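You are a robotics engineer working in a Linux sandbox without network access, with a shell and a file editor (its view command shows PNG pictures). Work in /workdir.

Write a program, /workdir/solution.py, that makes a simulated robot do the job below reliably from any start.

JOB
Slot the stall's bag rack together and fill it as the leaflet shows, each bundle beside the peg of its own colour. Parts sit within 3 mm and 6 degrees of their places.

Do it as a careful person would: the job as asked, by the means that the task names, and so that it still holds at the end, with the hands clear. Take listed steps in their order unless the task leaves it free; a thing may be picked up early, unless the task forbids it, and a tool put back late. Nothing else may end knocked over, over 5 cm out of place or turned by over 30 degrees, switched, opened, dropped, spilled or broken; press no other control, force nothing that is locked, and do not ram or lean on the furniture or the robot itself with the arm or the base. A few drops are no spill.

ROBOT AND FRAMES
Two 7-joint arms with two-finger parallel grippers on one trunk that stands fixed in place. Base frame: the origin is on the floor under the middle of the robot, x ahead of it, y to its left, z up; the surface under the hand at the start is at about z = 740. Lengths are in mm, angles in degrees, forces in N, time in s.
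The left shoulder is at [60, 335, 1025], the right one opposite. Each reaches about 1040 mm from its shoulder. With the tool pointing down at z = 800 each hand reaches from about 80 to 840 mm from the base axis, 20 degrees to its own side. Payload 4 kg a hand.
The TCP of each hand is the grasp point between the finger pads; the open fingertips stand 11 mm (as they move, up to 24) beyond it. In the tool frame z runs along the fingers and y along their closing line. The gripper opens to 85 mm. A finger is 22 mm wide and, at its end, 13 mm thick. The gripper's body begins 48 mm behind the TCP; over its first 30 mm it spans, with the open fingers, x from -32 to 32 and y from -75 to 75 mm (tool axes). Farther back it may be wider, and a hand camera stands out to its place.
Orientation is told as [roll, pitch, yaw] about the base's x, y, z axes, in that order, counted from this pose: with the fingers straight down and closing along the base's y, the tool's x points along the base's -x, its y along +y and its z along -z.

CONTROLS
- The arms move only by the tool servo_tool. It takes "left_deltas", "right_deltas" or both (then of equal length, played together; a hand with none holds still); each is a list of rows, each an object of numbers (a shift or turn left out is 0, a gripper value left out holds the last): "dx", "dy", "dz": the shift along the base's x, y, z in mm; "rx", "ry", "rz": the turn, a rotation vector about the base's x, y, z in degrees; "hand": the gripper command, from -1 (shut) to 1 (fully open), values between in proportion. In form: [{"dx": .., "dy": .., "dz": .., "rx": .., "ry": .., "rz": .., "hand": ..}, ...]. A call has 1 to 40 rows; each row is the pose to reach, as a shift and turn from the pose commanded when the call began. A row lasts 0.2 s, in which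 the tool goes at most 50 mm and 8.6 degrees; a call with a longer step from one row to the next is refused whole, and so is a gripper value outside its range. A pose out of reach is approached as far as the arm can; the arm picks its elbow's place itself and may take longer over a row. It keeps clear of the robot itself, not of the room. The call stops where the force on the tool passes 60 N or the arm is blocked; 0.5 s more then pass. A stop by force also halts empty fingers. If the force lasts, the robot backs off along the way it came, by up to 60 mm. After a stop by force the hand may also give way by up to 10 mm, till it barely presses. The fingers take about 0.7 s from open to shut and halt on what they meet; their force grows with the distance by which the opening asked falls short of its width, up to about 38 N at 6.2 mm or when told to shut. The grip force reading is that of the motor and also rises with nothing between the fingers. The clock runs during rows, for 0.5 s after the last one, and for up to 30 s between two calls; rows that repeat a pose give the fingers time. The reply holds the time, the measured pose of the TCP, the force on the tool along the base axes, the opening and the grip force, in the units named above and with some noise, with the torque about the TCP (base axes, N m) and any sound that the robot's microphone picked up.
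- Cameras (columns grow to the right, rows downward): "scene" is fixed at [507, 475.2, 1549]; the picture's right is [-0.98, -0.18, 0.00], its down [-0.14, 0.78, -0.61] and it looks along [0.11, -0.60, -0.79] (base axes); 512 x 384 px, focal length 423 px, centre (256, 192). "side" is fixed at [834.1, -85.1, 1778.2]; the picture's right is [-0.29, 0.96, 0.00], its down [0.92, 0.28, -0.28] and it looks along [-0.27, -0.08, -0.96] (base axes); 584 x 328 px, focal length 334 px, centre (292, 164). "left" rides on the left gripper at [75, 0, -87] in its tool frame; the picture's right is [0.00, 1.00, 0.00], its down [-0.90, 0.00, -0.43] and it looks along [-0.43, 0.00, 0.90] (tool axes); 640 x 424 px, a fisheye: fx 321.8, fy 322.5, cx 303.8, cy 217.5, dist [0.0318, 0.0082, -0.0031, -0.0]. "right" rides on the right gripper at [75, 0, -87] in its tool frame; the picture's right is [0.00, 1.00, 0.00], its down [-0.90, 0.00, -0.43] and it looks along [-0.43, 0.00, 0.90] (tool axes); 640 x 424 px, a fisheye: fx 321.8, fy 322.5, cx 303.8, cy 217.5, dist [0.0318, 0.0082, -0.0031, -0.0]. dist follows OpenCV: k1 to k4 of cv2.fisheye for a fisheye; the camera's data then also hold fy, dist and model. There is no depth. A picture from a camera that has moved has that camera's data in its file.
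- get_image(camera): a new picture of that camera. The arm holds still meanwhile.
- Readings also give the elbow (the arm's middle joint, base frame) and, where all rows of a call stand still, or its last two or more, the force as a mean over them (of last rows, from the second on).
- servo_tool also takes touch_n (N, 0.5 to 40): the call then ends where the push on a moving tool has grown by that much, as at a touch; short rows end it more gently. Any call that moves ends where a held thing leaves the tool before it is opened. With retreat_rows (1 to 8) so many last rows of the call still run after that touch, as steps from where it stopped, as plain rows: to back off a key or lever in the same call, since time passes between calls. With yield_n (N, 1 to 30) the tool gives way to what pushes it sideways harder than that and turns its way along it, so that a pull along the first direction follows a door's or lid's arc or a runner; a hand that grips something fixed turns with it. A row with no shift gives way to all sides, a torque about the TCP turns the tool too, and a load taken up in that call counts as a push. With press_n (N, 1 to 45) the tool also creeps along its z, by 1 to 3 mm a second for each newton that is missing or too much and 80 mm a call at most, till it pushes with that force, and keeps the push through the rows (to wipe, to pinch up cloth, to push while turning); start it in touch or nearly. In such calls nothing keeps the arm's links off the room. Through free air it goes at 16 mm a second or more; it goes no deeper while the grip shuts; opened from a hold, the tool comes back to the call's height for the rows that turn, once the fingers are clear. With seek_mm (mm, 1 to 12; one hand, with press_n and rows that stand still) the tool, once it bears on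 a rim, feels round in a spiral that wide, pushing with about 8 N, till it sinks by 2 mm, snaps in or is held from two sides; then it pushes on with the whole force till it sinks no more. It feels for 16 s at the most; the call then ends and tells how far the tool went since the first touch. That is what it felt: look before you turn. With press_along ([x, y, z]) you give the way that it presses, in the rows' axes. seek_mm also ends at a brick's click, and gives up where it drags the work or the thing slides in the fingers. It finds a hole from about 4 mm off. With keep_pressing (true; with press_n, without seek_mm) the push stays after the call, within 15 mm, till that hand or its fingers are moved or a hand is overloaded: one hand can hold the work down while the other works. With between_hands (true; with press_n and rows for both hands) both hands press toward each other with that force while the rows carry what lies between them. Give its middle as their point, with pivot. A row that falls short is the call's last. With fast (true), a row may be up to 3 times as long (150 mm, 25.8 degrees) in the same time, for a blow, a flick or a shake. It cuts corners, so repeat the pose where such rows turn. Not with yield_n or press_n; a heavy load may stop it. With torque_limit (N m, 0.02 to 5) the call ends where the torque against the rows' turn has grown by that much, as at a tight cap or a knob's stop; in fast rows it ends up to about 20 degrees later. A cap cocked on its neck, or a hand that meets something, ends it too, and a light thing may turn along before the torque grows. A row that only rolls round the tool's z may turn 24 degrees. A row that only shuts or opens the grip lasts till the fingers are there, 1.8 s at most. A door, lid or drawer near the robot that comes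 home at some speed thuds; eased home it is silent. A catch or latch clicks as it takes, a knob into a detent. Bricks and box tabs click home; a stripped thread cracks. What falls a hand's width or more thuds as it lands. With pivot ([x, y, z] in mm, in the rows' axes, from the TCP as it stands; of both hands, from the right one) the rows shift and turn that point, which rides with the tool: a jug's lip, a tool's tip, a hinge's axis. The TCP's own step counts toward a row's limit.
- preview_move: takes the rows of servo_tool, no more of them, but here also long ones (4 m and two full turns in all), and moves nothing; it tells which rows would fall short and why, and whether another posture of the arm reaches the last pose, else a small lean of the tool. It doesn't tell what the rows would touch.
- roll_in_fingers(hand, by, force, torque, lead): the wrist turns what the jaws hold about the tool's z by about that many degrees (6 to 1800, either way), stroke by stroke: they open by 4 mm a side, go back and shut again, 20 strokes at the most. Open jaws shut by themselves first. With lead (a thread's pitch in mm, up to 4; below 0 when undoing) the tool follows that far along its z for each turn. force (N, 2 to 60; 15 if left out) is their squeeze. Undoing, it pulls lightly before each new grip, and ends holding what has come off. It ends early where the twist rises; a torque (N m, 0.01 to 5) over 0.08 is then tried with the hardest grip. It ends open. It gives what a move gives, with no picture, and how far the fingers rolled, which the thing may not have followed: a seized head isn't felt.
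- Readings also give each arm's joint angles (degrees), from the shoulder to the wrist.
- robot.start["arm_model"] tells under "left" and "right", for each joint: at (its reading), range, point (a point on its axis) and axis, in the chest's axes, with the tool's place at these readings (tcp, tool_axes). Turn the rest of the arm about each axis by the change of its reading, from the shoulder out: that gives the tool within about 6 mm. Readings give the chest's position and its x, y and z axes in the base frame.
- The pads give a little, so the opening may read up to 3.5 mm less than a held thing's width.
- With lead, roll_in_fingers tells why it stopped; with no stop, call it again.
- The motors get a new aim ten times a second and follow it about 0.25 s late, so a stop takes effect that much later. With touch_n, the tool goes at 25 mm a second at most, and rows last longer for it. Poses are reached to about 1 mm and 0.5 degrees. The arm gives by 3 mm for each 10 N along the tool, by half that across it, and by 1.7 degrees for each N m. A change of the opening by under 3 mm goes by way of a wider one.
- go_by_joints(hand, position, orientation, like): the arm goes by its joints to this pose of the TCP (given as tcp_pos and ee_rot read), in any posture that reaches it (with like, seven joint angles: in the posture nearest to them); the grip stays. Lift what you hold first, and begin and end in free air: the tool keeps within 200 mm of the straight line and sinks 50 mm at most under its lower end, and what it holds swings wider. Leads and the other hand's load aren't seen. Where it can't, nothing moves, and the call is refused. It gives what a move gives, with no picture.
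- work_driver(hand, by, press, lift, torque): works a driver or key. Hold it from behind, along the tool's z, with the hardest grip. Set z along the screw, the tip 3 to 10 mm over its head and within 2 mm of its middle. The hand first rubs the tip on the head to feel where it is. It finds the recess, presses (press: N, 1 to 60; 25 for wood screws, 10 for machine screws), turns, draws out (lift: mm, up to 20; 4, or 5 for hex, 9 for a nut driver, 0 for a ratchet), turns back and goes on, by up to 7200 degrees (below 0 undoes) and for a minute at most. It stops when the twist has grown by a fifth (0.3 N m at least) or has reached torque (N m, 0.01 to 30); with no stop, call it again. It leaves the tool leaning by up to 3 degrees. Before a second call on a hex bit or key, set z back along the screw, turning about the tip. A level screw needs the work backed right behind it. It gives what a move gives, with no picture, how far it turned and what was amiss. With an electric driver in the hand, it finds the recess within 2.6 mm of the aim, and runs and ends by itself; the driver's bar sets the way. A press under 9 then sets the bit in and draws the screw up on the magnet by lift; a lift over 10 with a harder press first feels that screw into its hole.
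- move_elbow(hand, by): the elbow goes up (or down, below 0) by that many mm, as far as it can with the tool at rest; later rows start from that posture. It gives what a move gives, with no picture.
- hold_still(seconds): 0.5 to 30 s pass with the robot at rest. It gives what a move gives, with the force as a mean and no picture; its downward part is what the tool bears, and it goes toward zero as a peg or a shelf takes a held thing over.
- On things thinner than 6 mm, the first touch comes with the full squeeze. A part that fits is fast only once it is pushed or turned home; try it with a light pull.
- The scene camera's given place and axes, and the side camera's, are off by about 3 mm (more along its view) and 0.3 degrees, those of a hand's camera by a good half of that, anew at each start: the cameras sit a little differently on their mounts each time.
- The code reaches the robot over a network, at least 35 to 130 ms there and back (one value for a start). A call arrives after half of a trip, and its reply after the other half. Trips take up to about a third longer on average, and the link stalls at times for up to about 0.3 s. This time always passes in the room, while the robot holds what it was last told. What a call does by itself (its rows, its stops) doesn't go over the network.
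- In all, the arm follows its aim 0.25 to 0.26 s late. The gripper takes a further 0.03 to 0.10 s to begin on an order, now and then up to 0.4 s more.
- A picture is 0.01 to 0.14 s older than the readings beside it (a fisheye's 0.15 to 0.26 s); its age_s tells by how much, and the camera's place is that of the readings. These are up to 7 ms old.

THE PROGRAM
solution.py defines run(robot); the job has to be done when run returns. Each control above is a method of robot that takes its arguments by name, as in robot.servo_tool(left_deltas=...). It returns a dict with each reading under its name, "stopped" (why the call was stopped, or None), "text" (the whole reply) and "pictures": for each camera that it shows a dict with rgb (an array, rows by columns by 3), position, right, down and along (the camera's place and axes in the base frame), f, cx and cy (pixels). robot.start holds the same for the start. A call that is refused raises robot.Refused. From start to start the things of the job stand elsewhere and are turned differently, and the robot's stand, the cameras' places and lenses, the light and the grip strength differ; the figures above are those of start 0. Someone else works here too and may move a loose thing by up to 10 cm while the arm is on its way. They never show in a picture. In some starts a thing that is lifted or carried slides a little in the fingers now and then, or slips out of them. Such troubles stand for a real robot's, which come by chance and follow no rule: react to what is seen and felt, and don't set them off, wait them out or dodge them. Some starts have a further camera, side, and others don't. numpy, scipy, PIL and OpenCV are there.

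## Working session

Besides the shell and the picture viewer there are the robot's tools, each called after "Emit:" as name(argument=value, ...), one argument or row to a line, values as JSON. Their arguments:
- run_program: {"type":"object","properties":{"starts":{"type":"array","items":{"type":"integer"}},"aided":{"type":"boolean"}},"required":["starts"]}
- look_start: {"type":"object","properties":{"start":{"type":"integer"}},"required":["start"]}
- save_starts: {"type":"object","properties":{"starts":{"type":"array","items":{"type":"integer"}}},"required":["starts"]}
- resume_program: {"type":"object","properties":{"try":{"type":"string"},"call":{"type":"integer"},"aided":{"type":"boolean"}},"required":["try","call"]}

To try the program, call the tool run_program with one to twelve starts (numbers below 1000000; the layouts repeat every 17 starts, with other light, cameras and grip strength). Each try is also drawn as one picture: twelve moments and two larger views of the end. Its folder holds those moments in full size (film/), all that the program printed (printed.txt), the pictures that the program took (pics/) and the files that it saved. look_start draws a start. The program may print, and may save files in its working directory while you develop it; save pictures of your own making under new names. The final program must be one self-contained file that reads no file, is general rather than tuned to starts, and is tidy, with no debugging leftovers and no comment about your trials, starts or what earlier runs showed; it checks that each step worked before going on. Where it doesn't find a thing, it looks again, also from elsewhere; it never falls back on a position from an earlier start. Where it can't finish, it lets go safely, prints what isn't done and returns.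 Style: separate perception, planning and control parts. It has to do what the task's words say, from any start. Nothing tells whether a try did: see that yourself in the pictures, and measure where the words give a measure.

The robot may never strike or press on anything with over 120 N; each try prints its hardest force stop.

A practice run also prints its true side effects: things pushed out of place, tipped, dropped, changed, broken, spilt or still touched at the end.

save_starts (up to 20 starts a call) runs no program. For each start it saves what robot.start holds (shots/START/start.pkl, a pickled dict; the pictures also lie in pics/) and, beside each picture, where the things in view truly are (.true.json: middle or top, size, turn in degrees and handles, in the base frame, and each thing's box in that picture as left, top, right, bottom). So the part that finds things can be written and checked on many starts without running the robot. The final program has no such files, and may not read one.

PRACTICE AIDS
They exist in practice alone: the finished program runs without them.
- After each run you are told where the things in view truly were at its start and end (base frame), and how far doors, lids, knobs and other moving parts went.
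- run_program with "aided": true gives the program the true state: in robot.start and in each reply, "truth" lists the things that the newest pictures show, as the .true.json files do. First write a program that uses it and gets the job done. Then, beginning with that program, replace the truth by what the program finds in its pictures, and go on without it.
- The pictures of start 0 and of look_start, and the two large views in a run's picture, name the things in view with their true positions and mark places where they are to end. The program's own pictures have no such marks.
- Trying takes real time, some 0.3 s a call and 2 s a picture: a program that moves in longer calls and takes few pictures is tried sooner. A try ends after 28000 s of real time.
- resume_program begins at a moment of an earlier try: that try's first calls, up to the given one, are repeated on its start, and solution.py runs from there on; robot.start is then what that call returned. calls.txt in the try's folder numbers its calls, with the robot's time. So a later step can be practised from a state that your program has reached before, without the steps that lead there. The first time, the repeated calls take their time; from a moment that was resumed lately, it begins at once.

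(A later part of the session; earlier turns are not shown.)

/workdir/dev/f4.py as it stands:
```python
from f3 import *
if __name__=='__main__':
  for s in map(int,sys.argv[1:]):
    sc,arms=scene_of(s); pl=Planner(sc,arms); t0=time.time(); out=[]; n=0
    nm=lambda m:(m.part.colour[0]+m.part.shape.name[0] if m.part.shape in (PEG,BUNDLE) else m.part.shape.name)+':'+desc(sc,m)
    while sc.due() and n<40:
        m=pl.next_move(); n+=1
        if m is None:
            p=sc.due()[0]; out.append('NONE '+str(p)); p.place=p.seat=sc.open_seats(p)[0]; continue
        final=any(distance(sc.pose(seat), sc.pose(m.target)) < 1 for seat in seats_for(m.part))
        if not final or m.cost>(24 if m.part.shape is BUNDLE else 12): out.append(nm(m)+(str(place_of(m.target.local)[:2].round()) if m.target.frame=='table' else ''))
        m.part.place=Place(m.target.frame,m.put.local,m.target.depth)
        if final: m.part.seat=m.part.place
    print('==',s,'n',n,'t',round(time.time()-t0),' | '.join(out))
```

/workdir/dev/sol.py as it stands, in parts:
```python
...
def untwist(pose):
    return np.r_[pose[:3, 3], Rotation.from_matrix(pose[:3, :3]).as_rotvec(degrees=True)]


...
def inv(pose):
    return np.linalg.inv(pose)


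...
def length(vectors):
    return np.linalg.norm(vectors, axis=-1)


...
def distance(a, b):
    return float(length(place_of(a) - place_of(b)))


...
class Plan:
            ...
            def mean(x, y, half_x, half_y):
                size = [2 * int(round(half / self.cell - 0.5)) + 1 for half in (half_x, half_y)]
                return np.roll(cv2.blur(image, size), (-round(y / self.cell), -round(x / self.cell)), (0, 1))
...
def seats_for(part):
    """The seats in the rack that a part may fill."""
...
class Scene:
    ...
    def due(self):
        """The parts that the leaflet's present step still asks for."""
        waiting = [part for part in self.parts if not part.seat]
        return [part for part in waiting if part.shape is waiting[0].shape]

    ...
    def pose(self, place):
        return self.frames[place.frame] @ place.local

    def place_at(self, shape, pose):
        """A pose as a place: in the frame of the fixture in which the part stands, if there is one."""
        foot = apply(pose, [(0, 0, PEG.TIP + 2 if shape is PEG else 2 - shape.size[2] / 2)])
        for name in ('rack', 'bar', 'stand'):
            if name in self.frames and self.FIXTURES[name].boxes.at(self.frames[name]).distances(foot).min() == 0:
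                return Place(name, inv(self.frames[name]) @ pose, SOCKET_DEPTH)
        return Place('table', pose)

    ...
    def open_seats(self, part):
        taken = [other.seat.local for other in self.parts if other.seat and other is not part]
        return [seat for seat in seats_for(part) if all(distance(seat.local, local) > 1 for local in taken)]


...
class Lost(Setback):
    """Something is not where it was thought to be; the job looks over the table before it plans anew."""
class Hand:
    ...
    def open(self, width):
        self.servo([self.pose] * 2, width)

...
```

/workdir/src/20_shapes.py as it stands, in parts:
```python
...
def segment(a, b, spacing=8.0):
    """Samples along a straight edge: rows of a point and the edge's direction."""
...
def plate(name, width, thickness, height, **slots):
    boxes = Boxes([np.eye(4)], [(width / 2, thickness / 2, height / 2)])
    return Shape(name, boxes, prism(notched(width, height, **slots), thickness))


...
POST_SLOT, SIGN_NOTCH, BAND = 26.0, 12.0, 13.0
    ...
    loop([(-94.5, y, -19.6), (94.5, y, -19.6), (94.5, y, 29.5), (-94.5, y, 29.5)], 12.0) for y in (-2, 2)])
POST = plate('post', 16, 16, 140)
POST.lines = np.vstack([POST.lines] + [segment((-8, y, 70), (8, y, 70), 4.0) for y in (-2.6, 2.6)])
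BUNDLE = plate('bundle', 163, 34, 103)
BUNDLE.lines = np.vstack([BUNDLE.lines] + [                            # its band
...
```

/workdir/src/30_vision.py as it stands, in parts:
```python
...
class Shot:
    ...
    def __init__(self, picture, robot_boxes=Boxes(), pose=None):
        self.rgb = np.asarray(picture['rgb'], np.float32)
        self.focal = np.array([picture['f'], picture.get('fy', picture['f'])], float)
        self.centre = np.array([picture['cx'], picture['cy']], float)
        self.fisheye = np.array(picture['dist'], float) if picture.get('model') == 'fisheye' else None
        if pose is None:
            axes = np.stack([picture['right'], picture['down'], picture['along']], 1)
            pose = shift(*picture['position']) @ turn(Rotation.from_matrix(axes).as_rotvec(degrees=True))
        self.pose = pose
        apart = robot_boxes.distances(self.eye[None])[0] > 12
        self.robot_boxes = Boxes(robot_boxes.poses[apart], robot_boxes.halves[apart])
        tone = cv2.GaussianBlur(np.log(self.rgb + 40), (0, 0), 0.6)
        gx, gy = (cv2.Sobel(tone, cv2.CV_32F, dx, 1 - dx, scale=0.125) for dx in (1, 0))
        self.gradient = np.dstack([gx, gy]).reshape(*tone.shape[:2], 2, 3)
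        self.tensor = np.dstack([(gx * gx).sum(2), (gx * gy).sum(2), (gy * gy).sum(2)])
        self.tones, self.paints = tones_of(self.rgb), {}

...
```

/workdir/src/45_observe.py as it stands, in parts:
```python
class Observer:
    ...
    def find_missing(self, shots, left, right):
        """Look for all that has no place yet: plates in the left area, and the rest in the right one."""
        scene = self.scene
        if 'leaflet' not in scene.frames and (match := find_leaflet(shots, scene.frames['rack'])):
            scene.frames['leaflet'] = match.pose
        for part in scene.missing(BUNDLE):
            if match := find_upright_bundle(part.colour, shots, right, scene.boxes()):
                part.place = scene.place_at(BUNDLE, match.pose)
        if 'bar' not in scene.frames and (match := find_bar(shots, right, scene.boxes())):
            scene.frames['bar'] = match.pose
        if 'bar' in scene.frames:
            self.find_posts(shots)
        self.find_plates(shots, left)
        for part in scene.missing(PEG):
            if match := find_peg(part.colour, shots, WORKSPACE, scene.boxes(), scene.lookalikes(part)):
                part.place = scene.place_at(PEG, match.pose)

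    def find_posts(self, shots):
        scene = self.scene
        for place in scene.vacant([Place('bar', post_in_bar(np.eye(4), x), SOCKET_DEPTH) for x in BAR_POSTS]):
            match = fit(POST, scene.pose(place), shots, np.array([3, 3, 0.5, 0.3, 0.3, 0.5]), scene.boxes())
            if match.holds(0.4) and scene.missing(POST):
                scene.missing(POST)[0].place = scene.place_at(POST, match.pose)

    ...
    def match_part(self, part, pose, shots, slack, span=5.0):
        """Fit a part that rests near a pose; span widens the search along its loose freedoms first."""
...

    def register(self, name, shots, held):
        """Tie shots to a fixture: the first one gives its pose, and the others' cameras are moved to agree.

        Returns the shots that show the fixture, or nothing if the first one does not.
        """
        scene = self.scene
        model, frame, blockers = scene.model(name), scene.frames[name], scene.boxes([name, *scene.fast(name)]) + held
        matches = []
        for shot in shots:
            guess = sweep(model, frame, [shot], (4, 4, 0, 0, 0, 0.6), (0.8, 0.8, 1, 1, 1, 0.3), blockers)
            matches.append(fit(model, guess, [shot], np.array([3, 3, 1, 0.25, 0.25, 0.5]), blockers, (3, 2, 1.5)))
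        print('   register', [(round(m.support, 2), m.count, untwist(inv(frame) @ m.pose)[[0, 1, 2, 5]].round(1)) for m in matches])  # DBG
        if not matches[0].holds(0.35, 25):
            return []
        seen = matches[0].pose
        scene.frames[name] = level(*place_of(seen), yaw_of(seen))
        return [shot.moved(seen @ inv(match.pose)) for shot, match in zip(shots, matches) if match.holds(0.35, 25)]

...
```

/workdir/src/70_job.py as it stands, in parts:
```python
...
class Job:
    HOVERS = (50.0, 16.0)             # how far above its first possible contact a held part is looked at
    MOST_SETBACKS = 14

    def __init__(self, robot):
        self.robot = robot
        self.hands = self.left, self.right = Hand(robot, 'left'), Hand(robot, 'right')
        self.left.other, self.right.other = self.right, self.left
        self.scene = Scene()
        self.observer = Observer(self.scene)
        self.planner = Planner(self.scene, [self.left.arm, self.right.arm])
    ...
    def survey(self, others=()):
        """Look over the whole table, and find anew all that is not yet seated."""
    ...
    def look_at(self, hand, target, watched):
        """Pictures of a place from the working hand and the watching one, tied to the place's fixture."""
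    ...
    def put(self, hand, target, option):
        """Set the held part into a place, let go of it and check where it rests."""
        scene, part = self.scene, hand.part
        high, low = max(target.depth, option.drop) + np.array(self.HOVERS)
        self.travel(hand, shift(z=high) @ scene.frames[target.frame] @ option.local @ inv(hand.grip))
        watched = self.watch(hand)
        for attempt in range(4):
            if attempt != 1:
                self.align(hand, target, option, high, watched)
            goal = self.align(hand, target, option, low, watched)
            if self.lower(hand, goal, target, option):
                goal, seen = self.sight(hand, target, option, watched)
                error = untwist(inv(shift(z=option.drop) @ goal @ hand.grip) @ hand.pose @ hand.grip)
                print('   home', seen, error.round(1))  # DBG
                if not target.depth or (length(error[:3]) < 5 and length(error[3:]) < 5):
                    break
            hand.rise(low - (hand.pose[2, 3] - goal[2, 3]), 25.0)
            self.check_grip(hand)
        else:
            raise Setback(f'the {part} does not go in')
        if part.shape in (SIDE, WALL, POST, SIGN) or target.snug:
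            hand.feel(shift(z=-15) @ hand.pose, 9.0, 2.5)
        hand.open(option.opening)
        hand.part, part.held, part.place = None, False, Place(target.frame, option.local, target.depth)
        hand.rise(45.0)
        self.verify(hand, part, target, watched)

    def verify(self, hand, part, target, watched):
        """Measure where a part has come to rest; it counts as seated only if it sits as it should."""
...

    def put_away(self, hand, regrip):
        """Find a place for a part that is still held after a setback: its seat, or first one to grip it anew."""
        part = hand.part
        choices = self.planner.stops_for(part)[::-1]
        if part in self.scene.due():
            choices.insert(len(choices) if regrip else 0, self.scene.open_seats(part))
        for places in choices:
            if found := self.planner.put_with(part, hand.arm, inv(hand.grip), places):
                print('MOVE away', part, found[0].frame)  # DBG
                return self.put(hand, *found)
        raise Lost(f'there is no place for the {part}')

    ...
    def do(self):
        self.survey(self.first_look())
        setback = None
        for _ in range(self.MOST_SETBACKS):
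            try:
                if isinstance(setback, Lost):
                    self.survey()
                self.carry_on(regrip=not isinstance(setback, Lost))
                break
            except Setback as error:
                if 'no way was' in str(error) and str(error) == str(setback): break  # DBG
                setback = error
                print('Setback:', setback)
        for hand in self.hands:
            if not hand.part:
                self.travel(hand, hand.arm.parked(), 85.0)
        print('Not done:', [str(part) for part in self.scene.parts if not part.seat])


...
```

View /workdir/v/a.png

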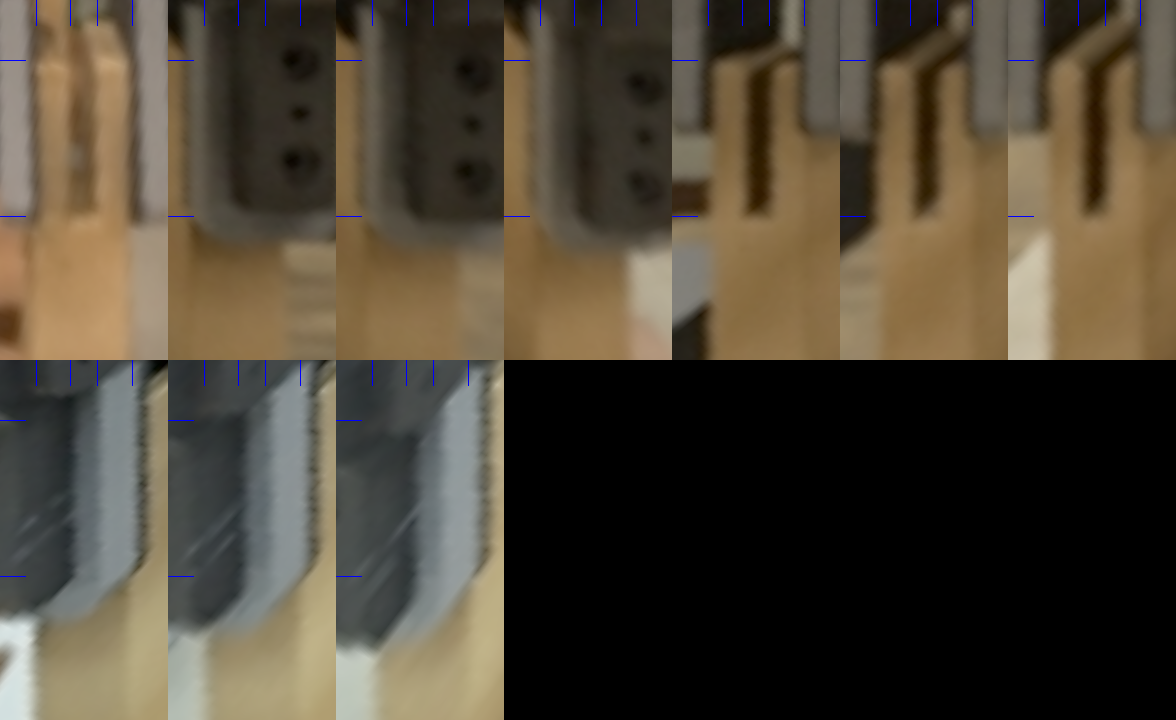

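```bash
cd /workdir && python3 - <<'E'
def sub(p,a,b):
    s=open(p).read(); assert s.count(a)==1,(p,a,s.count(a)); open(p,'w').write(s.replace(a,b))
sub('src/20_shapes.py',"""POST = plate('post', 16, 16, 140)
POST.lines = np.vstack([POST.lines] + [segment((-8, y, 70), (8, y, 70), 4.0) for y in (-2.6, 2.6)])
""","""POST = plate('post', 16, 16, 140, slots=(0,), slot_width=4.4, depth=POST_SLOT)
POST.lines = POST.lines[:, [1, 0, 2, 4, 3, 5]]                         # its slot runs along x, as the sign does
""")
sub('src/30_vision.py',"""        gx, gy = (cv2.Sobel""","""        tone += 1.5 * (tone - tone.mean(2, keepdims=True))             # wood differs from wood more in hue than in light
        gx, gy = (cv2.Sobel""")
sub('src/45_observe.py',"""        if 'leaflet' not in scene.frames and (match""","""        self.find_seated(shots)
        if 'leaflet' not in scene.frames and (match""")
sub('src/45_observe.py',"""    def find_posts(self, shots):
""","""    def find_seated(self, shots):
        \"\"\"See whether a part that the present step asks for is in a seat already.\"\"\"
        scene = self.scene
        for part in [part for part in scene.due() if not part.place and not part.held]:
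            any(self.check_place(part, seat, shots, 0.55) for seat in scene.open_seats(part))

    def find_posts(self, shots):
""")
sub('src/45_observe.py',"""    def register(self""","""    def check_place(self, part, place, shots, support=0.4):
        \"\"\"Measure a part at a place; it counts as seated only if it sits as it should. Tells whether it is there.\"\"\"
        scene = self.scene
        meant = scene.pose(place)
        match = self.match_part(part, meant, shots, np.array([3, 1.9, 1.9, 1.9, 1.9, 1.9]))
        if match is None or match.support < support:
            return False
        error = untwist(inv(meant) @ match.pose)
        print('   verify', part, round(match.support, 2), match.count, error.round(1))  # DBG
        if length(error[:3]) > 3.5 or length(error[3:]) > 5:
            part.place, part.seat = scene.place_at(part.shape, match.pose), None
            print('OFF', part, error.round(1))  # DBG
        else:
            part.place = place
            part.seat = place if any(distance(scene.pose(seat), meant) < 1 for seat in seats_for(part)) else None
        return True

    def register(self""")
s=open('src/70_job.py').read()
a=s.index("        self.verify(hand, part, target, watched)"); b=s.index("    def put_away")
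s=s[:a]+"""        if not self.observer.check_place(part, part.place, self.look_at(hand, target, watched)):
            raise Lost(f'the {part} is not where it was put')

"""+s[b:]
s=s.replace("""                    self.survey()
""","""                    self.survey()
                    if lost := [str(p) for p in self.scene.parts if not p.place and not p.held]:  # DBG
                        print('STOP missing', lost); break  # DBG
""")
s=s.replace("MOST_SETBACKS = 14","MOST_SETBACKS = 5")
open('src/70_job.py','w').write(s)
E
python3 dev/build.py dev/wrap.py; cd dev; export OMP_NUM_THREADS=1 OPENBLAS_NUM_THREADS=1; (python3 f4.py 0 4 9 > /tmp/a.txt & python3 f4.py 13 15 1 > /tmp/b.txt; wait); cat /tmp/a.txt /tmp/b.txt | cut -c1-700; python3 -c "import cv2;print(cv2.__version__, hasattr(cv2,'createLineSegmentDetector'))"
```

```text
== 0 n 18 t 9 
== 4 n 26 t 15 gp:r>rack c10 x-4 t-90 o32 d0 | gp:r>rack c13 x8 t45 o32 d0 | gp:r>bar c4 x0 t10 o32 d0 | rb:r>table c0 x-0 t-0 o68 d0[ 730. -410.] | ob:l>table c27 x22 t24 o68 d0[720. 470.] | pp:r>rack c9 x-4 t-90 o32 d0 | pp:r>rack c13 x8 t45 o32 d0 | pp:r>bar c4 x0 t10 o32 d0 | gb:r>rack c39 x-0 t-0 o68 d33
== 9 n 18 t 11 gb:r>rack c34 x-0 t-0 o68 d33
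== 13 n 20 t 24 ob:r>table c1 x-0 t-0 o46 d0[ 580. -360.] | pp:r>bar c8 x1 t15 o32 d0
== 15 n 19 t 12 sign:l>stand c6 x-20 t-0 o30 d0 | rb:r>rack c26 x-41 t-12 o54 d36 | gb:r>rack c35 x-1 t-12 o68 d36
== 1 n 22 t 11 pb:r>table c1 x1 t12 o68 d0[ 760. -380.] | op:r>rack c11 x-4 t-90 o26 d0 | op:l>rack c13 x8 t45 o32 d0 | op:l>bar c5 x0 t10 o32 d0 | rb:r>rack c26 x-21 t-12 o68 d36
4.12.0 True
```

Emit:
run_program(
  starts=[18,19,21,23,24,25,26,27,28,31,32,33],
  aided=true,
)

```text
start 18: the program ran to its end; ended at 676 s after 324 calls; force stops 0; side effects: cr wall4 is still touched; picture: runs/011_start18/film.png
truly, at the start (base frame, mm): rack base middle [610.0, 58.0, 751.0], turned -90.0 degrees; cross wall middle [460.0, 325.0, 778.0], turned -90.0 degrees; cross wall middle [500.0, 325.0, 778.0], turned -90.0 degrees; cross wall middle [540.0, 325.0, 778.0], turned -90.0 degrees; cross wall middle [580.0, 325.0, 778.0], turned -90.0 degrees; cross wall middle [620.0, 314.0, 778.0], turned -90.0 degrees; slotted side middle [660.0, 325.0, 780.0], turned -90.0 degrees; slotted side middle [700.0, 325.0, 780.0], turned -90.0 degrees; stall sign middle [742.0, 325.0, 781.0], turned -90.0 degrees; sign post middle [671.0, -120.0, 816.0], turned -90.0 degrees; sign post middle [723.0, -120.0, 816.0], turned -90.0 degrees; orange bag bundle middle [629.0, -330.0, 791.0], turned -96.0 degrees; orange marker peg middle [500.0, -161.0, 749.0], turned -144.0 degrees; purple bag bundle middle [473.0, -255.0, 791.0], turned -90.0 degrees; purple marker peg middle [641.0, -197.0, 757.0], turned 123.0 degrees; green bag bundle middle [805.0, -259.0, 791.0], turned -133.0 degrees
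truly, at the end (base frame, mm): rack base middle [610.0, 58.0, 751.0], turned -90.0 degrees; cross wall middle [460.0, 325.0, 778.0], turned -90.0 degrees; cross wall middle [500.0, 325.0, 778.0], turned -90.0 degrees; cross wall middle [540.0, 325.0, 778.0], turned -90.0 degrees; cross wall middle [583.0, 325.0, 778.0], turned -90.0 degrees; cross wall middle [626.0, 312.0, 797.0], turned -90.0 degrees; slotted side middle [597.0, -16.0, 782.0], turned 180.0 degrees; slotted side middle [597.0, 161.0, 782.0], turned 0.0 degrees; stall sign middle [743.0, 325.0, 781.0], turned -90.0 degrees; sign post middle [671.0, -120.0, 816.0], turned -90.0 degrees; sign post middle [723.0, -120.0, 816.0], turned -90.0 degrees; orange bag bundle middle [629.0, -330.0, 791.0], turned -96.0 degrees; orange marker peg middle [516.0, -120.0, 763.0], turned 160.0 degrees; purple bag bundle middle [771.0, -379.0, 791.0], turned 0.0 degrees; purple marker peg middle [641.0, -197.0, 757.0], turned 123.0 degrees; green bag bundle middle [868.0, -242.0, 791.0], turned -133.0 degrees
Setback: the rack is not where it was
Setback: the fingers missed the side
Setback: the fingers met something on their way to the side
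Setback: the fingers met something on their way to the wall
Setback: the wall is stuck
Not done: ['wall', 'wall', 'wall', 'wall', 'wall', 'red peg', 'green peg', 'purple peg', 'orange peg', 'post', 'post', 'sign', 'red bundle', 'green bundle', 'purple bundle', 'orange bundle']
real 1780 cpu 188 calls 325

start 19: the program did not end by itself; ended at 52 s after 23 calls; force stops 0; side effects: none; picture: runs/011_start19/film.png
truly, at the start (base frame, mm): rack base middle [477.0, -128.0, 751.0], turned -90.0 degrees; cross wall middle [360.0, 125.0, 778.0], turned -90.0 degrees; cross wall middle [400.0, 125.0, 778.0], turned -90.0 degrees; cross wall middle [440.0, 125.0, 778.0], turned -90.0 degrees; cross wall middle [480.0, 125.0, 778.0], turned -90.0 degrees; cross wall middle [520.0, 125.0, 778.0], turned -90.0 degrees; slotted side middle [560.0, 125.0, 780.0], turned -90.0 degrees; slotted side middle [600.0, 125.0, 780.0], turned -90.0 degrees; stall sign middle [642.0, 125.0, 781.0], turned -90.0 degrees; sign post middle [571.0, -320.0, 816.0], turned -90.0 degrees; sign post middle [623.0, -320.0, 816.0], turned -90.0 degrees; orange bag bundle middle [550.0, -462.0, 791.0], turned -90.0 degrees; orange marker peg middle [443.0, -427.0, 757.0], turned -77.0 degrees; purple bag bundle middle [377.0, -504.0, 791.0], turned 86.0 degrees; purple marker peg middle [519.0, -320.0, 763.0], turned -90.0 degrees; green bag bundle middle [665.0, -452.0, 791.0], turned 126.0 degrees
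truly, at the end (base frame, mm): rack base middle [477.0, -128.0, 751.0], turned -90.0 degrees; cross wall middle [360.0, 125.0, 778.0], turned -90.0 degrees; cross wall middle [400.0, 125.0, 778.0], turned -90.0 degrees; cross wall middle [440.0, 125.0, 778.0], turned -90.0 degrees; cross wall middle [480.0, 125.0, 778.0], turned -90.0 degrees; cross wall middle [520.0, 125.0, 778.0], turned -90.0 degrees; slotted side middle [560.0, 125.0, 780.0], turned -90.0 degrees; slotted side middle [600.0, 125.0, 780.0], turned -90.0 degrees; stall sign middle [642.0, 125.0, 781.0], turned -90.0 degrees; sign post middle [571.0, -320.0, 816.0], turned -90.0 degrees; sign post middle [623.0, -320.0, 816.0], turned -90.0 degrees; orange bag bundle middle [550.0, -462.0, 791.0], turned -90.0 degrees; orange marker peg middle [443.0, -427.0, 757.0], turned -77.0 degrees; purple bag bundle middle [377.0, -504.0, 791.0], turned 86.0 degrees; purple marker peg middle [519.0, -320.0, 763.0], turned -90.0 degrees; green bag bundle middle [665.0, -452.0, 791.0], turned 126.0 degrees

start 21: the program ran to its end; ended at 311 s after 143 calls; force stops 0; side effects: none; picture: runs/011_start21/film.png
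truly, at the start (base frame, mm): rack base middle [589.0, 13.0, 751.0], turned -90.0 degrees; cross wall middle [460.0, 275.0, 778.0], turned -90.0 degrees; cross wall middle [500.0, 275.0, 778.0], turned -90.0 degrees; cross wall middle [540.0, 275.0, 778.0], turned -90.0 degrees; cross wall middle [580.0, 275.0, 778.0], turned -90.0 degrees; cross wall middle [620.0, 275.0, 778.0], turned -90.0 degrees; slotted side middle [660.0, 275.0, 780.0], turned -90.0 degrees; slotted side middle [700.0, 275.0, 780.0], turned -90.0 degrees; stall sign middle [742.0, 275.0, 781.0], turned -90.0 degrees; sign post middle [671.0, -170.0, 816.0], turned -90.0 degrees; sign post middle [723.0, -170.0, 816.0], turned -90.0 degrees; orange bag bundle middle [641.0, -307.0, 791.0], turned -119.0 degrees; orange marker peg middle [515.0, -170.0, 763.0], turned -90.0 degrees; purple bag bundle middle [445.0, -311.0, 791.0], turned -92.0 degrees; purple marker peg middle [623.0, -269.0, 749.0], turned -5.0 degrees; green bag bundle middle [871.0, -288.0, 791.0], turned -96.0 degrees
truly, at the end (base frame, mm): rack base middle [589.0, 13.0, 751.0], turned -90.0 degrees; cross wall middle [460.0, 275.0, 778.0], turned -90.0 degrees; cross wall middle [500.0, 275.0, 778.0], turned -90.0 degrees; cross wall middle [540.0, 275.0, 778.0], turned -90.0 degrees; cross wall middle [580.0, 275.0, 778.0], turned -90.0 degrees; cross wall middle [620.0, 275.0, 778.0], turned -90.0 degrees; slotted side middle [660.0, 275.0, 780.0], turned -90.0 degrees; slotted side middle [700.0, 275.0, 780.0], turned -90.0 degrees; stall sign middle [742.0, 275.0, 781.0], turned -90.0 degrees; sign post middle [671.0, -170.0, 816.0], turned -90.0 degrees; sign post middle [723.0, -170.0, 816.0], turned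 -90.0 degrees; orange bag bundle middle [641.0, -307.0, 791.0], turned -119.0 degrees; orange marker peg middle [515.0, -170.0, 763.0], turned -90.0 degrees; purple bag bundle middle [445.0, -311.0, 791.0], turned -92.0 degrees; purple marker peg middle [623.0, -269.0, 749.0], turned -5.0 degrees; green bag bundle middle [871.0, -288.0, 791.0], turned -96.0 degrees
Setback: the left hand fell short
Setback: the left hand fell short
Setback: the left hand fell short
Setback: the left hand fell short
Setback: the left hand fell short
Not done: ['side', 'side', 'wall', 'wall', 'wall', 'wall', 'wall', 'red peg', 'green peg', 'purple peg', 'orange peg', 'post', 'post', 'sign', 'red bundle', 'green bundle', 'purple bundle', 'orange bundle']
real 1086 cpu 103 calls 144

start 23: the program did not end by itself; ended at 49 s after 23 calls; force stops 0; side effects: none; picture: runs/011_start23/film.png
truly, at the start (base frame, mm): rack base middle [620.0, -88.0, 751.0], turned -90.0 degrees; cross wall middle [510.0, 175.0, 778.0], turned -90.0 degrees; cross wall middle [550.0, 175.0, 778.0], turned -90.0 degrees; cross wall middle [590.0, 175.0, 778.0], turned -90.0 degrees; cross wall middle [630.0, 175.0, 778.0], turned -90.0 degrees; cross wall middle [670.0, 175.0, 778.0], turned -90.0 degrees; slotted side middle [710.0, 175.0, 780.0], turned -90.0 degrees; slotted side middle [750.0, 175.0, 780.0], turned -90.0 degrees; stall sign middle [792.0, 175.0, 781.0], turned -90.0 degrees; sign post middle [721.0, -270.0, 816.0], turned -90.0 degrees; sign post middle [773.0, -270.0, 816.0], turned -90.0 degrees; orange bag bundle middle [705.0, -397.0, 791.0], turned -94.0 degrees; orange marker peg middle [565.0, -270.0, 763.0], turned -90.0 degrees; purple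 bag bundle middle [527.0, -395.0, 791.0], turned 104.0 degrees; purple marker peg middle [670.0, -232.0, 749.0], turned 1.0 degrees; green bag bundle middle [836.0, -359.0, 791.0], turned -165.0 degrees
truly, at the end (base frame, mm): rack base middle [620.0, -88.0, 751.0], turned -90.0 degrees; cross wall middle [510.0, 175.0, 778.0], turned -90.0 degrees; cross wall middle [550.0, 175.0, 778.0], turned -90.0 degrees; cross wall middle [590.0, 175.0, 778.0], turned -90.0 degrees; cross wall middle [630.0, 175.0, 778.0], turned -90.0 degrees; cross wall middle [670.0, 175.0, 778.0], turned -90.0 degrees; slotted side middle [710.0, 175.0, 780.0], turned -90.0 degrees; slotted side middle [750.0, 175.0, 780.0], turned -90.0 degrees; stall sign middle [792.0, 175.0, 781.0], turned -90.0 degrees; sign post middle [721.0, -270.0, 816.0], turned -90.0 degrees; sign post middle [773.0, -270.0, 816.0], turned -90.0 degrees; orange bag bundle middle [705.0, -397.0, 791.0], turned -94.0 degrees; orange marker peg middle [565.0, -270.0, 763.0], turned -90.0 degrees; purple bag bundle middle [527.0, -395.0, 791.0], turned 104.0 degrees; purple marker peg middle [670.0, -232.0, 749.0], turned 1.0 degrees; green bag bundle middle [836.0, -359.0, 791.0], turned -165.0 degrees

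start 24: the program ran to its end; ended at 437 s after 247 calls; force stops 0; side effects: none; picture: runs/011_start24/film.png
truly, at the start (base frame, mm): rack base middle [528.0, -44.0, 751.0], turned -94.0 degrees; cross wall middle [360.0, 225.0, 778.0], turned -90.0 degrees; cross wall middle [400.0, 225.0, 778.0], turned -90.0 degrees; cross wall middle [440.0, 225.0, 778.0], turned -90.0 degrees; cross wall middle [480.0, 225.0, 778.0], turned -90.0 degrees; cross wall middle [520.0, 225.0, 778.0], turned -90.0 degrees; slotted side middle [560.0, 225.0, 780.0], turned -90.0 degrees; slotted side middle [600.0, 225.0, 780.0], turned -90.0 degrees; stall sign middle [642.0, 225.0, 781.0], turned -90.0 degrees; sign post middle [571.0, -220.0, 816.0], turned -90.0 degrees; sign post middle [623.0, -220.0, 816.0], turned -90.0 degrees; orange bag bundle middle [545.0, -396.0, 791.0], turned -77.0 degrees; orange marker peg middle [415.0, -220.0, 763.0], turned -90.0 degrees; purple bag bundle middle [397.0, -395.0, 791.0], turned -90.0 degrees; purple marker peg middle [504.0, -267.0, 749.0], turned -169.0 degrees; green bag bundle middle [677.0, -345.0, 791.0], turned 78.0 degrees
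truly, at the end (base frame, mm): rack base middle [528.0, -44.0, 751.0], turned -94.0 degrees; cross wall middle [360.0, 225.0, 778.0], turned -90.0 degrees; cross wall middle [400.0, 225.0, 778.0], turned -90.0 degrees; cross wall middle [440.0, 225.0, 778.0], turned -90.0 degrees; cross wall middle [480.0, 225.0, 778.0], turned -90.0 degrees; cross wall middle [523.0, 229.0, 778.0], turned -90.0 degrees; slotted side middle [509.0, -116.0, 782.0], turned 176.0 degrees; slotted side middle [597.0, 225.0, 780.0], turned -90.0 degrees; stall sign middle [642.0, 225.0, 781.0], turned -90.0 degrees; sign post middle [571.0, -220.0, 816.0], turned -90.0 degrees; sign post middle [623.0, -220.0, 816.0], turned -90.0 degrees; orange bag bundle middle [545.0, -396.0, 791.0], turned -77.0 degrees; orange marker peg middle [415.0, -220.0, 763.0], turned -90.0 degrees; purple bag bundle middle [397.0, -395.0, 791.0], turned -90.0 degrees; purple marker peg middle [363.0, -219.0, 763.0], turned 157.0 degrees; green bag bundle middle [677.0, -345.0, 791.0], turned 78.0 degrees
Setback: the side is stuck
Setback: the side has moved
Setback: the side is stuck
Setback: the side is stuck
Setback: the side is not where it was
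Not done: ['side', 'wall', 'wall', 'wall', 'wall', 'wall', 'red peg', 'green peg', 'purple peg', 'orange peg', 'post', 'post', 'sign', 'red bundle', 'green bundle', 'purple bundle', 'orange bundle']
real 1421 cpu 127 calls 248

start 25: the program ran to its end; ended at 539 s after 235 calls; force stops 0; side effects: none; picture: runs/011_start25/film.png
truly, at the start (base frame, mm): rack base middle [481.0, -88.0, 751.0], turned -90.0 degrees; cross wall middle [360.0, 175.0, 778.0], turned -90.0 degrees; cross wall middle [400.0, 175.0, 778.0], turned -90.0 degrees; cross wall middle [440.0, 175.0, 778.0], turned -90.0 degrees; cross wall middle [480.0, 175.0, 778.0], turned -90.0 degrees; cross wall middle [520.0, 175.0, 778.0], turned -90.0 degrees; slotted side middle [560.0, 175.0, 780.0], turned -90.0 degrees; slotted side middle [600.0, 175.0, 780.0], turned -90.0 degrees; stall sign middle [642.0, 175.0, 781.0], turned -90.0 degrees; sign post middle [571.0, -270.0, 816.0], turned -90.0 degrees; sign post middle [623.0, -270.0, 816.0], turned -90.0 degrees; orange bag bundle middle [532.0, -402.0, 791.0], turned -90.0 degrees; orange marker peg middle [409.0, -238.0, 757.0], turned -102.0 degrees; purple bag bundle middle [360.0, -452.0, 791.0], turned 92.0 degrees; purple marker peg middle [519.0, -270.0, 763.0], turned -90.0 degrees; green bag bundle middle [615.0, -403.0, 791.0], turned -64.0 degrees
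truly, at the end (base frame, mm): rack base middle [481.0, -88.0, 751.0], turned -90.0 degrees; cross wall middle [360.0, 175.0, 778.0], turned -90.0 degrees; cross wall middle [400.0, 175.0, 778.0], turned -90.0 degrees; cross wall middle [442.0, 175.0, 778.0], turned -90.0 degrees; cross wall middle [480.0, 177.0, 778.0], turned 90.0 degrees; cross wall middle [563.0, -74.0, 794.0], turned 90.0 degrees; slotted side middle [467.0, -162.0, 782.0], turned 0.0 degrees; slotted side middle [468.0, 15.0, 782.0], turned 0.0 degrees; stall sign middle [637.0, 175.0, 781.0], turned -90.0 degrees; sign post middle [571.0, -270.0, 816.0], turned -90.0 degrees; sign post middle [623.0, -270.0, 816.0], turned -90.0 degrees; orange bag bundle middle [532.0, -402.0, 791.0], turned -90.0 degrees; orange marker peg middle [409.0, -238.0, 757.0], turned -102.0 degrees; purple bag bundle middle [360.0, -452.0, 791.0], turned 92.0 degrees; purple marker peg middle [519.0, -270.0, 763.0], turned -90.0 degrees; green bag bundle middle [615.0, -403.0, 791.0], turned -64.0 degrees
Setback: the wall is stuck
Setback: the fingers met something on their way to the wall
Setback: the fingers met something on their way to the wall
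Setback: the wall is stuck
OFF wall [-3.3 -0.5 -1.4  0.5 -0.3 -0.6]
Setback: the wall has moved
Not done: ['wall', 'wall', 'wall', 'wall', 'red peg', 'green peg', 'purple peg', 'orange peg', 'post', 'post', 'sign', 'red bundle', 'green bundle', 'purple bundle', 'orange bundle']
real 1464 cpu 152 calls 236

start 26: the program ran to its end; ended at 552 s after 251 calls; force stops 0; side effects: none; picture: runs/011_start26/film.png
truly, at the start (base frame, mm): rack base middle [559.0, -36.0, 751.0], turned -93.0 degrees; cross wall middle [460.0, 225.0, 778.0], turned -90.0 degrees; cross wall middle [500.0, 225.0, 778.0], turned -90.0 degrees; cross wall middle [540.0, 225.0, 778.0], turned -90.0 degrees; cross wall middle [580.0, 225.0, 778.0], turned -90.0 degrees; cross wall middle [620.0, 225.0, 778.0], turned -90.0 degrees; slotted side middle [660.0, 225.0, 780.0], turned -90.0 degrees; slotted side middle [700.0, 225.0, 780.0], turned -90.0 degrees; stall sign middle [742.0, 225.0, 781.0], turned -90.0 degrees; sign post middle [671.0, -220.0, 816.0], turned -90.0 degrees; sign post middle [723.0, -220.0, 816.0], turned -90.0 degrees; orange bag bundle middle [643.0, -368.0, 791.0], turned -58.0 degrees; orange marker peg middle [515.0, -220.0, 763.0], turned -90.0 degrees; purple bag bundle middle [478.0, -372.0, 791.0], turned 93.0 degrees; purple marker peg middle [619.0, -220.0, 763.0], turned -90.0 degrees; green bag bundle middle [840.0, -336.0, 791.0], turned 84.0 degrees
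truly, at the end (base frame, mm): rack base middle [559.0, -36.0, 751.0], turned -93.0 degrees; cross wall middle [643.0, -25.0, 794.0], turned 87.0 degrees; cross wall middle [595.0, -22.0, 794.0], turned 87.0 degrees; cross wall middle [542.0, 225.0, 778.0], turned -90.0 degrees; cross wall middle [582.0, 225.0, 778.0], turned -90.0 degrees; cross wall middle [660.0, 223.0, 778.0], turned 90.0 degrees; slotted side middle [542.0, -109.0, 782.0], turned -3.0 degrees; slotted side middle [552.0, 68.0, 782.0], turned 177.0 degrees; stall sign middle [743.0, 225.0, 781.0], turned -90.0 degrees; sign post middle [671.0, -220.0, 816.0], turned -90.0 degrees; sign post middle [723.0, -220.0, 816.0], turned -90.0 degrees; orange bag bundle middle [643.0, -368.0, 791.0], turned -58.0 degrees; orange marker peg middle [515.0, -220.0, 763.0], turned -90.0 degrees; purple bag bundle middle [478.0, -372.0, 791.0], turned 93.0 degrees; purple marker peg middle [619.0, -220.0, 763.0], turned -90.0 degrees; green bag bundle middle [840.0, -336.0, 791.0], turned 84.0 degrees
Setback: the fingers missed the side
Setback: the fingers met something on their way to the side
Setback: the side has moved
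Setback: the wall is stuck
Setback: the wall has moved
Not done: ['wall', 'wall', 'wall', 'red peg', 'green peg', 'purple peg', 'orange peg', 'post', 'post', 'sign', 'red bundle', 'green bundle', 'purple bundle', 'orange bundle']
real 1585 cpu 156 calls 252

start 27: the program ran to its end; ended at 565 s after 286 calls; force stops 0; side effects: none; picture: runs/011_start27/film.png
truly, at the start (base frame, mm): rack base middle [537.0, 14.0, 751.0], turned -91.0 degrees; cross wall middle [410.0, 275.0, 778.0], turned -90.0 degrees; cross wall middle [450.0, 275.0, 778.0], turned -90.0 degrees; cross wall middle [490.0, 275.0, 778.0], turned -90.0 degrees; cross wall middle [530.0, 275.0, 778.0], turned -90.0 degrees; cross wall middle [570.0, 275.0, 778.0], turned -90.0 degrees; slotted side middle [610.0, 275.0, 780.0], turned -90.0 degrees; slotted side middle [650.0, 275.0, 780.0], turned -90.0 degrees; stall sign middle [692.0, 275.0, 781.0], turned -90.0 degrees; sign post middle [621.0, -170.0, 816.0], turned -90.0 degrees; sign post middle [673.0, -170.0, 816.0], turned -90.0 degrees; orange bag bundle middle [571.0, -347.0, 791.0], turned -76.0 degrees; orange marker peg middle [465.0, -170.0, 763.0], turned -90.0 degrees; purple bag bundle middle [422.0, -334.0, 791.0], turned 104.0 degrees; purple marker peg middle [550.0, -130.0, 749.0], turned -177.0 degrees; green bag bundle middle [700.0, -333.0, 791.0], turned -58.0 degrees
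truly, at the end (base frame, mm): rack base middle [537.0, 14.0, 751.0], turned -91.0 degrees; cross wall middle [410.0, 275.0, 778.0], turned -90.0 degrees; cross wall middle [450.0, 275.0, 778.0], turned -90.0 degrees; cross wall middle [490.0, 275.0, 778.0], turned -90.0 degrees; cross wall middle [530.0, 275.0, 778.0], turned -90.0 degrees; cross wall middle [573.0, 275.0, 778.0], turned -90.0 degrees; slotted side middle [610.0, 275.0, 780.0], turned -90.0 degrees; slotted side middle [647.0, 275.0, 780.0], turned -90.0 degrees; stall sign middle [692.0, 275.0, 781.0], turned -90.0 degrees; sign post middle [621.0, -170.0, 816.0], turned -90.0 degrees; sign post middle [673.0, -170.0, 816.0], turned -90.0 degrees; orange bag bundle middle [571.0, -348.0, 791.0], turned -76.0 degrees; orange marker peg middle [465.0, -170.0, 763.0], turned -90.0 degrees; purple bag bundle middle [422.0, -334.0, 791.0], turned 104.0 degrees; purple marker peg middle [518.0, -170.0, 763.0], turned 5.0 degrees; green bag bundle middle [700.0, -333.0, 791.0], turned -58.0 degrees
OFF purple peg [ 0.1  4.7 -0.2  0.5  0.4 -0. ]
Setback: the left hand fell short
Setback: the left hand fell short
OFF red peg [ 0.2 -4.3 -0.6 -1.   0.8  0. ]
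OFF red peg [ 2.4 -2.1 -1.7  0.4  0.   0. ]
Setback: the fingers missed the side
STOP missing ['red bundle']
Not done: ['side', 'side', 'wall', 'wall', 'wall', 'wall', 'wall', 'red peg', 'green peg', 'purple peg', 'orange peg', 'post', 'post', 'sign', 'red bundle', 'green bundle', 'purple bundle', 'orange bundle']
real 1585 cpu 148 calls 287

start 28: the program ran to its end; ended at 758 s after 337 calls; force stops 0; side effects: cr wall4 is still touched; picture: runs/011_start28/film.png
truly, at the start (base frame, mm): rack base middle [481.0, -88.0, 751.0], turned -90.0 degrees; cross wall middle [360.0, 175.0, 778.0], turned -90.0 degrees; cross wall middle [400.0, 175.0, 778.0], turned -90.0 degrees; cross wall middle [440.0, 175.0, 778.0], turned -90.0 degrees; cross wall middle [480.0, 175.0, 778.0], turned -90.0 degrees; cross wall middle [520.0, 175.0, 778.0], turned -90.0 degrees; slotted side middle [560.0, 175.0, 780.0], turned -90.0 degrees; slotted side middle [600.0, 175.0, 780.0], turned -90.0 degrees; stall sign middle [642.0, 175.0, 781.0], turned -90.0 degrees; sign post middle [571.0, -270.0, 816.0], turned -90.0 degrees; sign post middle [623.0, -270.0, 816.0], turned -90.0 degrees; orange bag bundle middle [585.0, -411.0, 791.0], turned -92.0 degrees; orange marker peg middle [415.0, -270.0, 763.0], turned -90.0 degrees; purple bag bundle middle [345.0, -422.0, 791.0], turned -86.0 degrees; purple marker peg middle [519.0, -270.0, 763.0], turned -90.0 degrees; green bag bundle middle [665.0, -432.0, 791.0], turned -80.0 degrees
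truly, at the end (base frame, mm): rack base middle [481.0, -88.0, 751.0], turned -90.0 degrees; cross wall middle [360.0, 175.0, 778.0], turned -90.0 degrees; cross wall middle [400.0, 175.0, 778.0], turned -90.0 degrees; cross wall middle [440.0, 175.0, 778.0], turned -90.0 degrees; cross wall middle [483.0, 174.0, 778.0], turned -90.0 degrees; cross wall middle [526.0, 183.0, 803.0], turned -90.0 degrees; slotted side middle [468.0, -162.0, 782.0], turned 0.0 degrees; slotted side middle [467.0, 16.0, 782.0], turned 0.0 degrees; stall sign middle [642.0, 175.0, 781.0], turned -90.0 degrees; sign post middle [571.0, -270.0, 816.0], turned -90.0 degrees; sign post middle [623.0, -270.0, 816.0], turned -90.0 degrees; orange bag bundle middle [585.0, -411.0, 791.0], turned -92.0 degrees; orange marker peg middle [415.0, -270.0, 763.0], turned -90.0 degrees; purple bag bundle middle [345.0, -422.0, 791.0], turned -86.0 degrees; purple marker peg middle [519.0, -270.0, 763.0], turned -90.0 degrees; green bag bundle middle [665.0, -432.0, 791.0], turned -80.0 degrees
Setback: the fingers missed the side
Setback: the fingers met something on their way to the side
Setback: the wall is stuck
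Setback: the wall does not go in
Setback: the wall does not go in
Not done: ['wall', 'wall', 'wall', 'wall', 'wall', 'red peg', 'green peg', 'purple peg', 'orange peg', 'post', 'post', 'sign', 'red bundle', 'green bundle', 'purple bundle', 'orange bundle']
real 1958 cpu 176 calls 338

start 31: the program ran to its end; ended at 671 s after 339 calls; force stops 0; side effects: cr side1 is still touched; picture: runs/011_start31/film.png
truly, at the start (base frame, mm): rack base middle [481.0, -38.0, 751.0], turned -90.0 degrees; cross wall middle [360.0, 225.0, 778.0], turned -90.0 degrees; cross wall middle [400.0, 225.0, 778.0], turned -90.0 degrees; cross wall middle [440.0, 225.0, 778.0], turned -90.0 degrees; cross wall middle [480.0, 225.0, 778.0], turned -90.0 degrees; cross wall middle [520.0, 224.0, 778.0], turned -91.0 degrees; slotted side middle [560.0, 225.0, 780.0], turned -90.0 degrees; slotted side middle [600.0, 225.0, 780.0], turned -90.0 degrees; stall sign middle [642.0, 225.0, 781.0], turned -90.0 degrees; sign post middle [571.0, -220.0, 816.0], turned -90.0 degrees; sign post middle [623.0, -220.0, 816.0], turned -90.0 degrees; orange bag bundle middle [519.0, -414.0, 791.0], turned 90.0 degrees; orange marker peg middle [423.0, -185.0, 757.0], turned -19.0 degrees; purple bag bundle middle [390.0, -403.0, 791.0], turned -95.0 degrees; purple marker peg middle [517.0, -183.0, 749.0], turned -1.0 degrees; green bag bundle middle [735.0, -316.0, 791.0], turned 102.0 degrees
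truly, at the end (base frame, mm): rack base middle [481.0, -38.0, 751.0], turned -90.0 degrees; cross wall middle [360.0, 225.0, 778.0], turned -90.0 degrees; cross wall middle [400.0, 225.0, 778.0], turned -90.0 degrees; cross wall middle [440.0, 225.0, 778.0], turned -90.0 degrees; cross wall middle [480.0, 225.0, 778.0], turned -90.0 degrees; cross wall middle [518.0, 224.0, 778.0], turned -90.0 degrees; slotted side middle [468.0, -111.0, 782.0], turned 0.0 degrees; slotted side middle [604.0, 225.0, 798.0], turned -90.0 degrees; stall sign middle [637.0, 225.0, 781.0], turned -90.0 degrees; sign post middle [571.0, -220.0, 816.0], turned -90.0 degrees; sign post middle [623.0, -220.0, 816.0], turned -90.0 degrees; orange bag bundle middle [519.0, -414.0, 791.0], turned 90.0 degrees; orange marker peg middle [423.0, -185.0, 757.0], turned -19.0 degrees; purple bag bundle middle [390.0, -403.0, 791.0], turned -95.0 degrees; purple marker peg middle [417.0, -219.0, 777.0], turned -64.0 degrees; green bag bundle middle [735.0, -316.0, 791.0], turned 102.0 degrees
LOST purple peg width 0.3 at [463. -25. 821.]
Setback: the purple peg slipped out
Setback: the fingers met something on their way to the side
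Setback: the fingers met something on their way to the side
Setback: the fingers met something on their way to the side
Setback: the side is stuck
Not done: ['side', 'wall', 'wall', 'wall', 'wall', 'wall', 'red peg', 'green peg', 'purple peg', 'orange peg', 'post', 'post', 'sign', 'red bundle', 'green bundle', 'purple bundle', 'orange bundle']
real 1743 cpu 187 calls 340

start 32: the program ran to its end; ended at 525 s after 205 calls; force stops 0; side effects: cr side1 is still touched; picture: runs/011_start32/film.png
truly, at the start (base frame, mm): rack base middle [638.0, 8.0, 751.0], turned -90.0 degrees; cross wall middle [510.0, 275.0, 778.0], turned -90.0 degrees; cross wall middle [550.0, 275.0, 778.0], turned -90.0 degrees; cross wall middle [588.0, 270.0, 778.0], turned -90.0 degrees; cross wall middle [630.0, 275.0, 778.0], turned -90.0 degrees; cross wall middle [670.0, 275.0, 778.0], turned -90.0 degrees; slotted side middle [710.0, 275.0, 780.0], turned -90.0 degrees; slotted side middle [750.0, 275.0, 780.0], turned -90.0 degrees; stall sign middle [792.0, 275.0, 781.0], turned -90.0 degrees; sign post middle [721.0, -170.0, 816.0], turned -90.0 degrees; sign post middle [773.0, -170.0, 816.0], turned -90.0 degrees; orange bag bundle middle [686.0, -316.0, 791.0], turned -107.0 degrees; orange marker peg middle [565.0, -170.0, 763.0], turned -90.0 degrees; purple bag bundle middle [508.0, -322.0, 791.0], turned 77.0 degrees; purple marker peg middle [669.0, -170.0, 763.0], turned -90.0 degrees; green bag bundle middle [829.0, -316.0, 791.0], turned 76.0 degrees
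truly, at the end (base frame, mm): rack base middle [638.0, 8.0, 751.0], turned -90.0 degrees; cross wall middle [510.0, 275.0, 778.0], turned -90.0 degrees; cross wall middle [550.0, 275.0, 778.0], turned -90.0 degrees; cross wall middle [588.0, 270.0, 778.0], turned -90.0 degrees; cross wall middle [630.0, 275.0, 778.0], turned -90.0 degrees; cross wall middle [673.0, 275.0, 778.0], turned -90.0 degrees; slotted side middle [625.0, -66.0, 782.0], turned -180.0 degrees; slotted side middle [711.0, 274.0, 804.0], turned 90.0 degrees; stall sign middle [787.0, 275.0, 781.0], turned -90.0 degrees; sign post middle [721.0, -170.0, 816.0], turned -90.0 degrees; sign post middle [773.0, -170.0, 816.0], turned -90.0 degrees; orange bag bundle middle [686.0, -316.0, 791.0], turned -107.0 degrees; orange marker peg middle [565.0, -170.0, 763.0], turned -90.0 degrees; purple bag bundle middle [508.0, -322.0, 791.0], turned 77.0 degrees; purple marker peg middle [669.0, -170.0, 763.0], turned -90.0 degrees; green bag bundle middle [829.0, -316.0, 791.0], turned 76.0 degrees
Setback: the side is stuck
Setback: the fingers missed the side
Setback: the side is stuck
Setback: the side does not go in
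Setback: the side does not go in
Not done: ['side', 'wall', 'wall', 'wall', 'wall', 'wall', 'red peg', 'green peg', 'purple peg', 'orange peg', 'post', 'post', 'sign', 'red bundle', 'green bundle', 'purple bundle', 'orange bundle']
real 1613 cpu 136 calls 206

start 33: the program ran to its end; ended at 705 s after 324 calls; force stops 0; side effects: none; picture: runs/011_start33/film.png
truly, at the start (base frame, mm): rack base middle [431.0, -38.0, 751.0], turned -90.0 degrees; cross wall middle [310.0, 225.0, 778.0], turned -90.0 degrees; cross wall middle [350.0, 225.0, 778.0], turned -90.0 degrees; cross wall middle [390.0, 225.0, 778.0], turned -90.0 degrees; cross wall middle [430.0, 225.0, 778.0], turned -90.0 degrees; cross wall middle [470.0, 225.0, 778.0], turned -90.0 degrees; slotted side middle [510.0, 225.0, 780.0], turned -90.0 degrees; slotted side middle [550.0, 225.0, 780.0], turned -90.0 degrees; stall sign middle [592.0, 225.0, 781.0], turned -90.0 degrees; sign post middle [521.0, -220.0, 816.0], turned -90.0 degrees; sign post middle [573.0, -220.0, 816.0], turned -90.0 degrees; orange bag bundle middle [479.0, -355.0, 791.0], turned -90.0 degrees; orange marker peg middle [362.0, -180.0, 749.0], turned -4.0 degrees; purple bag bundle middle [325.0, -407.0, 791.0], turned -104.0 degrees; purple marker peg middle [462.0, -256.0, 752.0], turned -163.0 degrees; green bag bundle middle [680.0, -344.0, 791.0], turned -79.0 degrees
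truly, at the end (base frame, mm): rack base middle [431.0, -38.0, 751.0], turned -90.0 degrees; cross wall middle [310.0, 225.0, 778.0], turned -90.0 degrees; cross wall middle [350.0, 225.0, 778.0], turned -90.0 degrees; cross wall middle [390.0, 225.0, 778.0], turned -90.0 degrees; cross wall middle [430.0, 225.0, 778.0], turned -90.0 degrees; cross wall middle [470.0, 225.0, 778.0], turned -90.0 degrees; slotted side middle [512.0, 225.0, 780.0], turned -90.0 degrees; slotted side middle [547.0, 225.0, 780.0], turned -90.0 degrees; stall sign middle [592.0, 225.0, 781.0], turned -90.0 degrees; sign post middle [521.0, -220.0, 816.0], turned -90.0 degrees; sign post middle [573.0, -220.0, 816.0], turned -90.0 degrees; orange bag bundle middle [519.0, -411.0, 791.0], turned 0.0 degrees; orange marker peg middle [468.0, -221.0, 763.0], turned -130.0 degrees; purple bag bundle middle [325.0, -407.0, 791.0], turned -104.0 degrees; purple marker peg middle [365.0, -220.0, 763.0], turned 70.0 degrees; green bag bundle middle [680.0, -344.0, 791.0], turned -79.0 degrees
Setback: the red bundle is not where it was
Setback: the purple peg has moved
Setback: the fingers missed the purple peg
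Setback: the fingers missed the side
Setback: the fingers met something on their way to the side
Not done: ['side', 'side', 'wall', 'wall', 'wall', 'wall', 'wall', 'red peg', 'green peg', 'purple peg', 'orange peg', 'post', 'post', 'sign', 'red bundle', 'green bundle', 'purple bundle', 'orange bundle']
real 1703 cpu 174 calls 325
```

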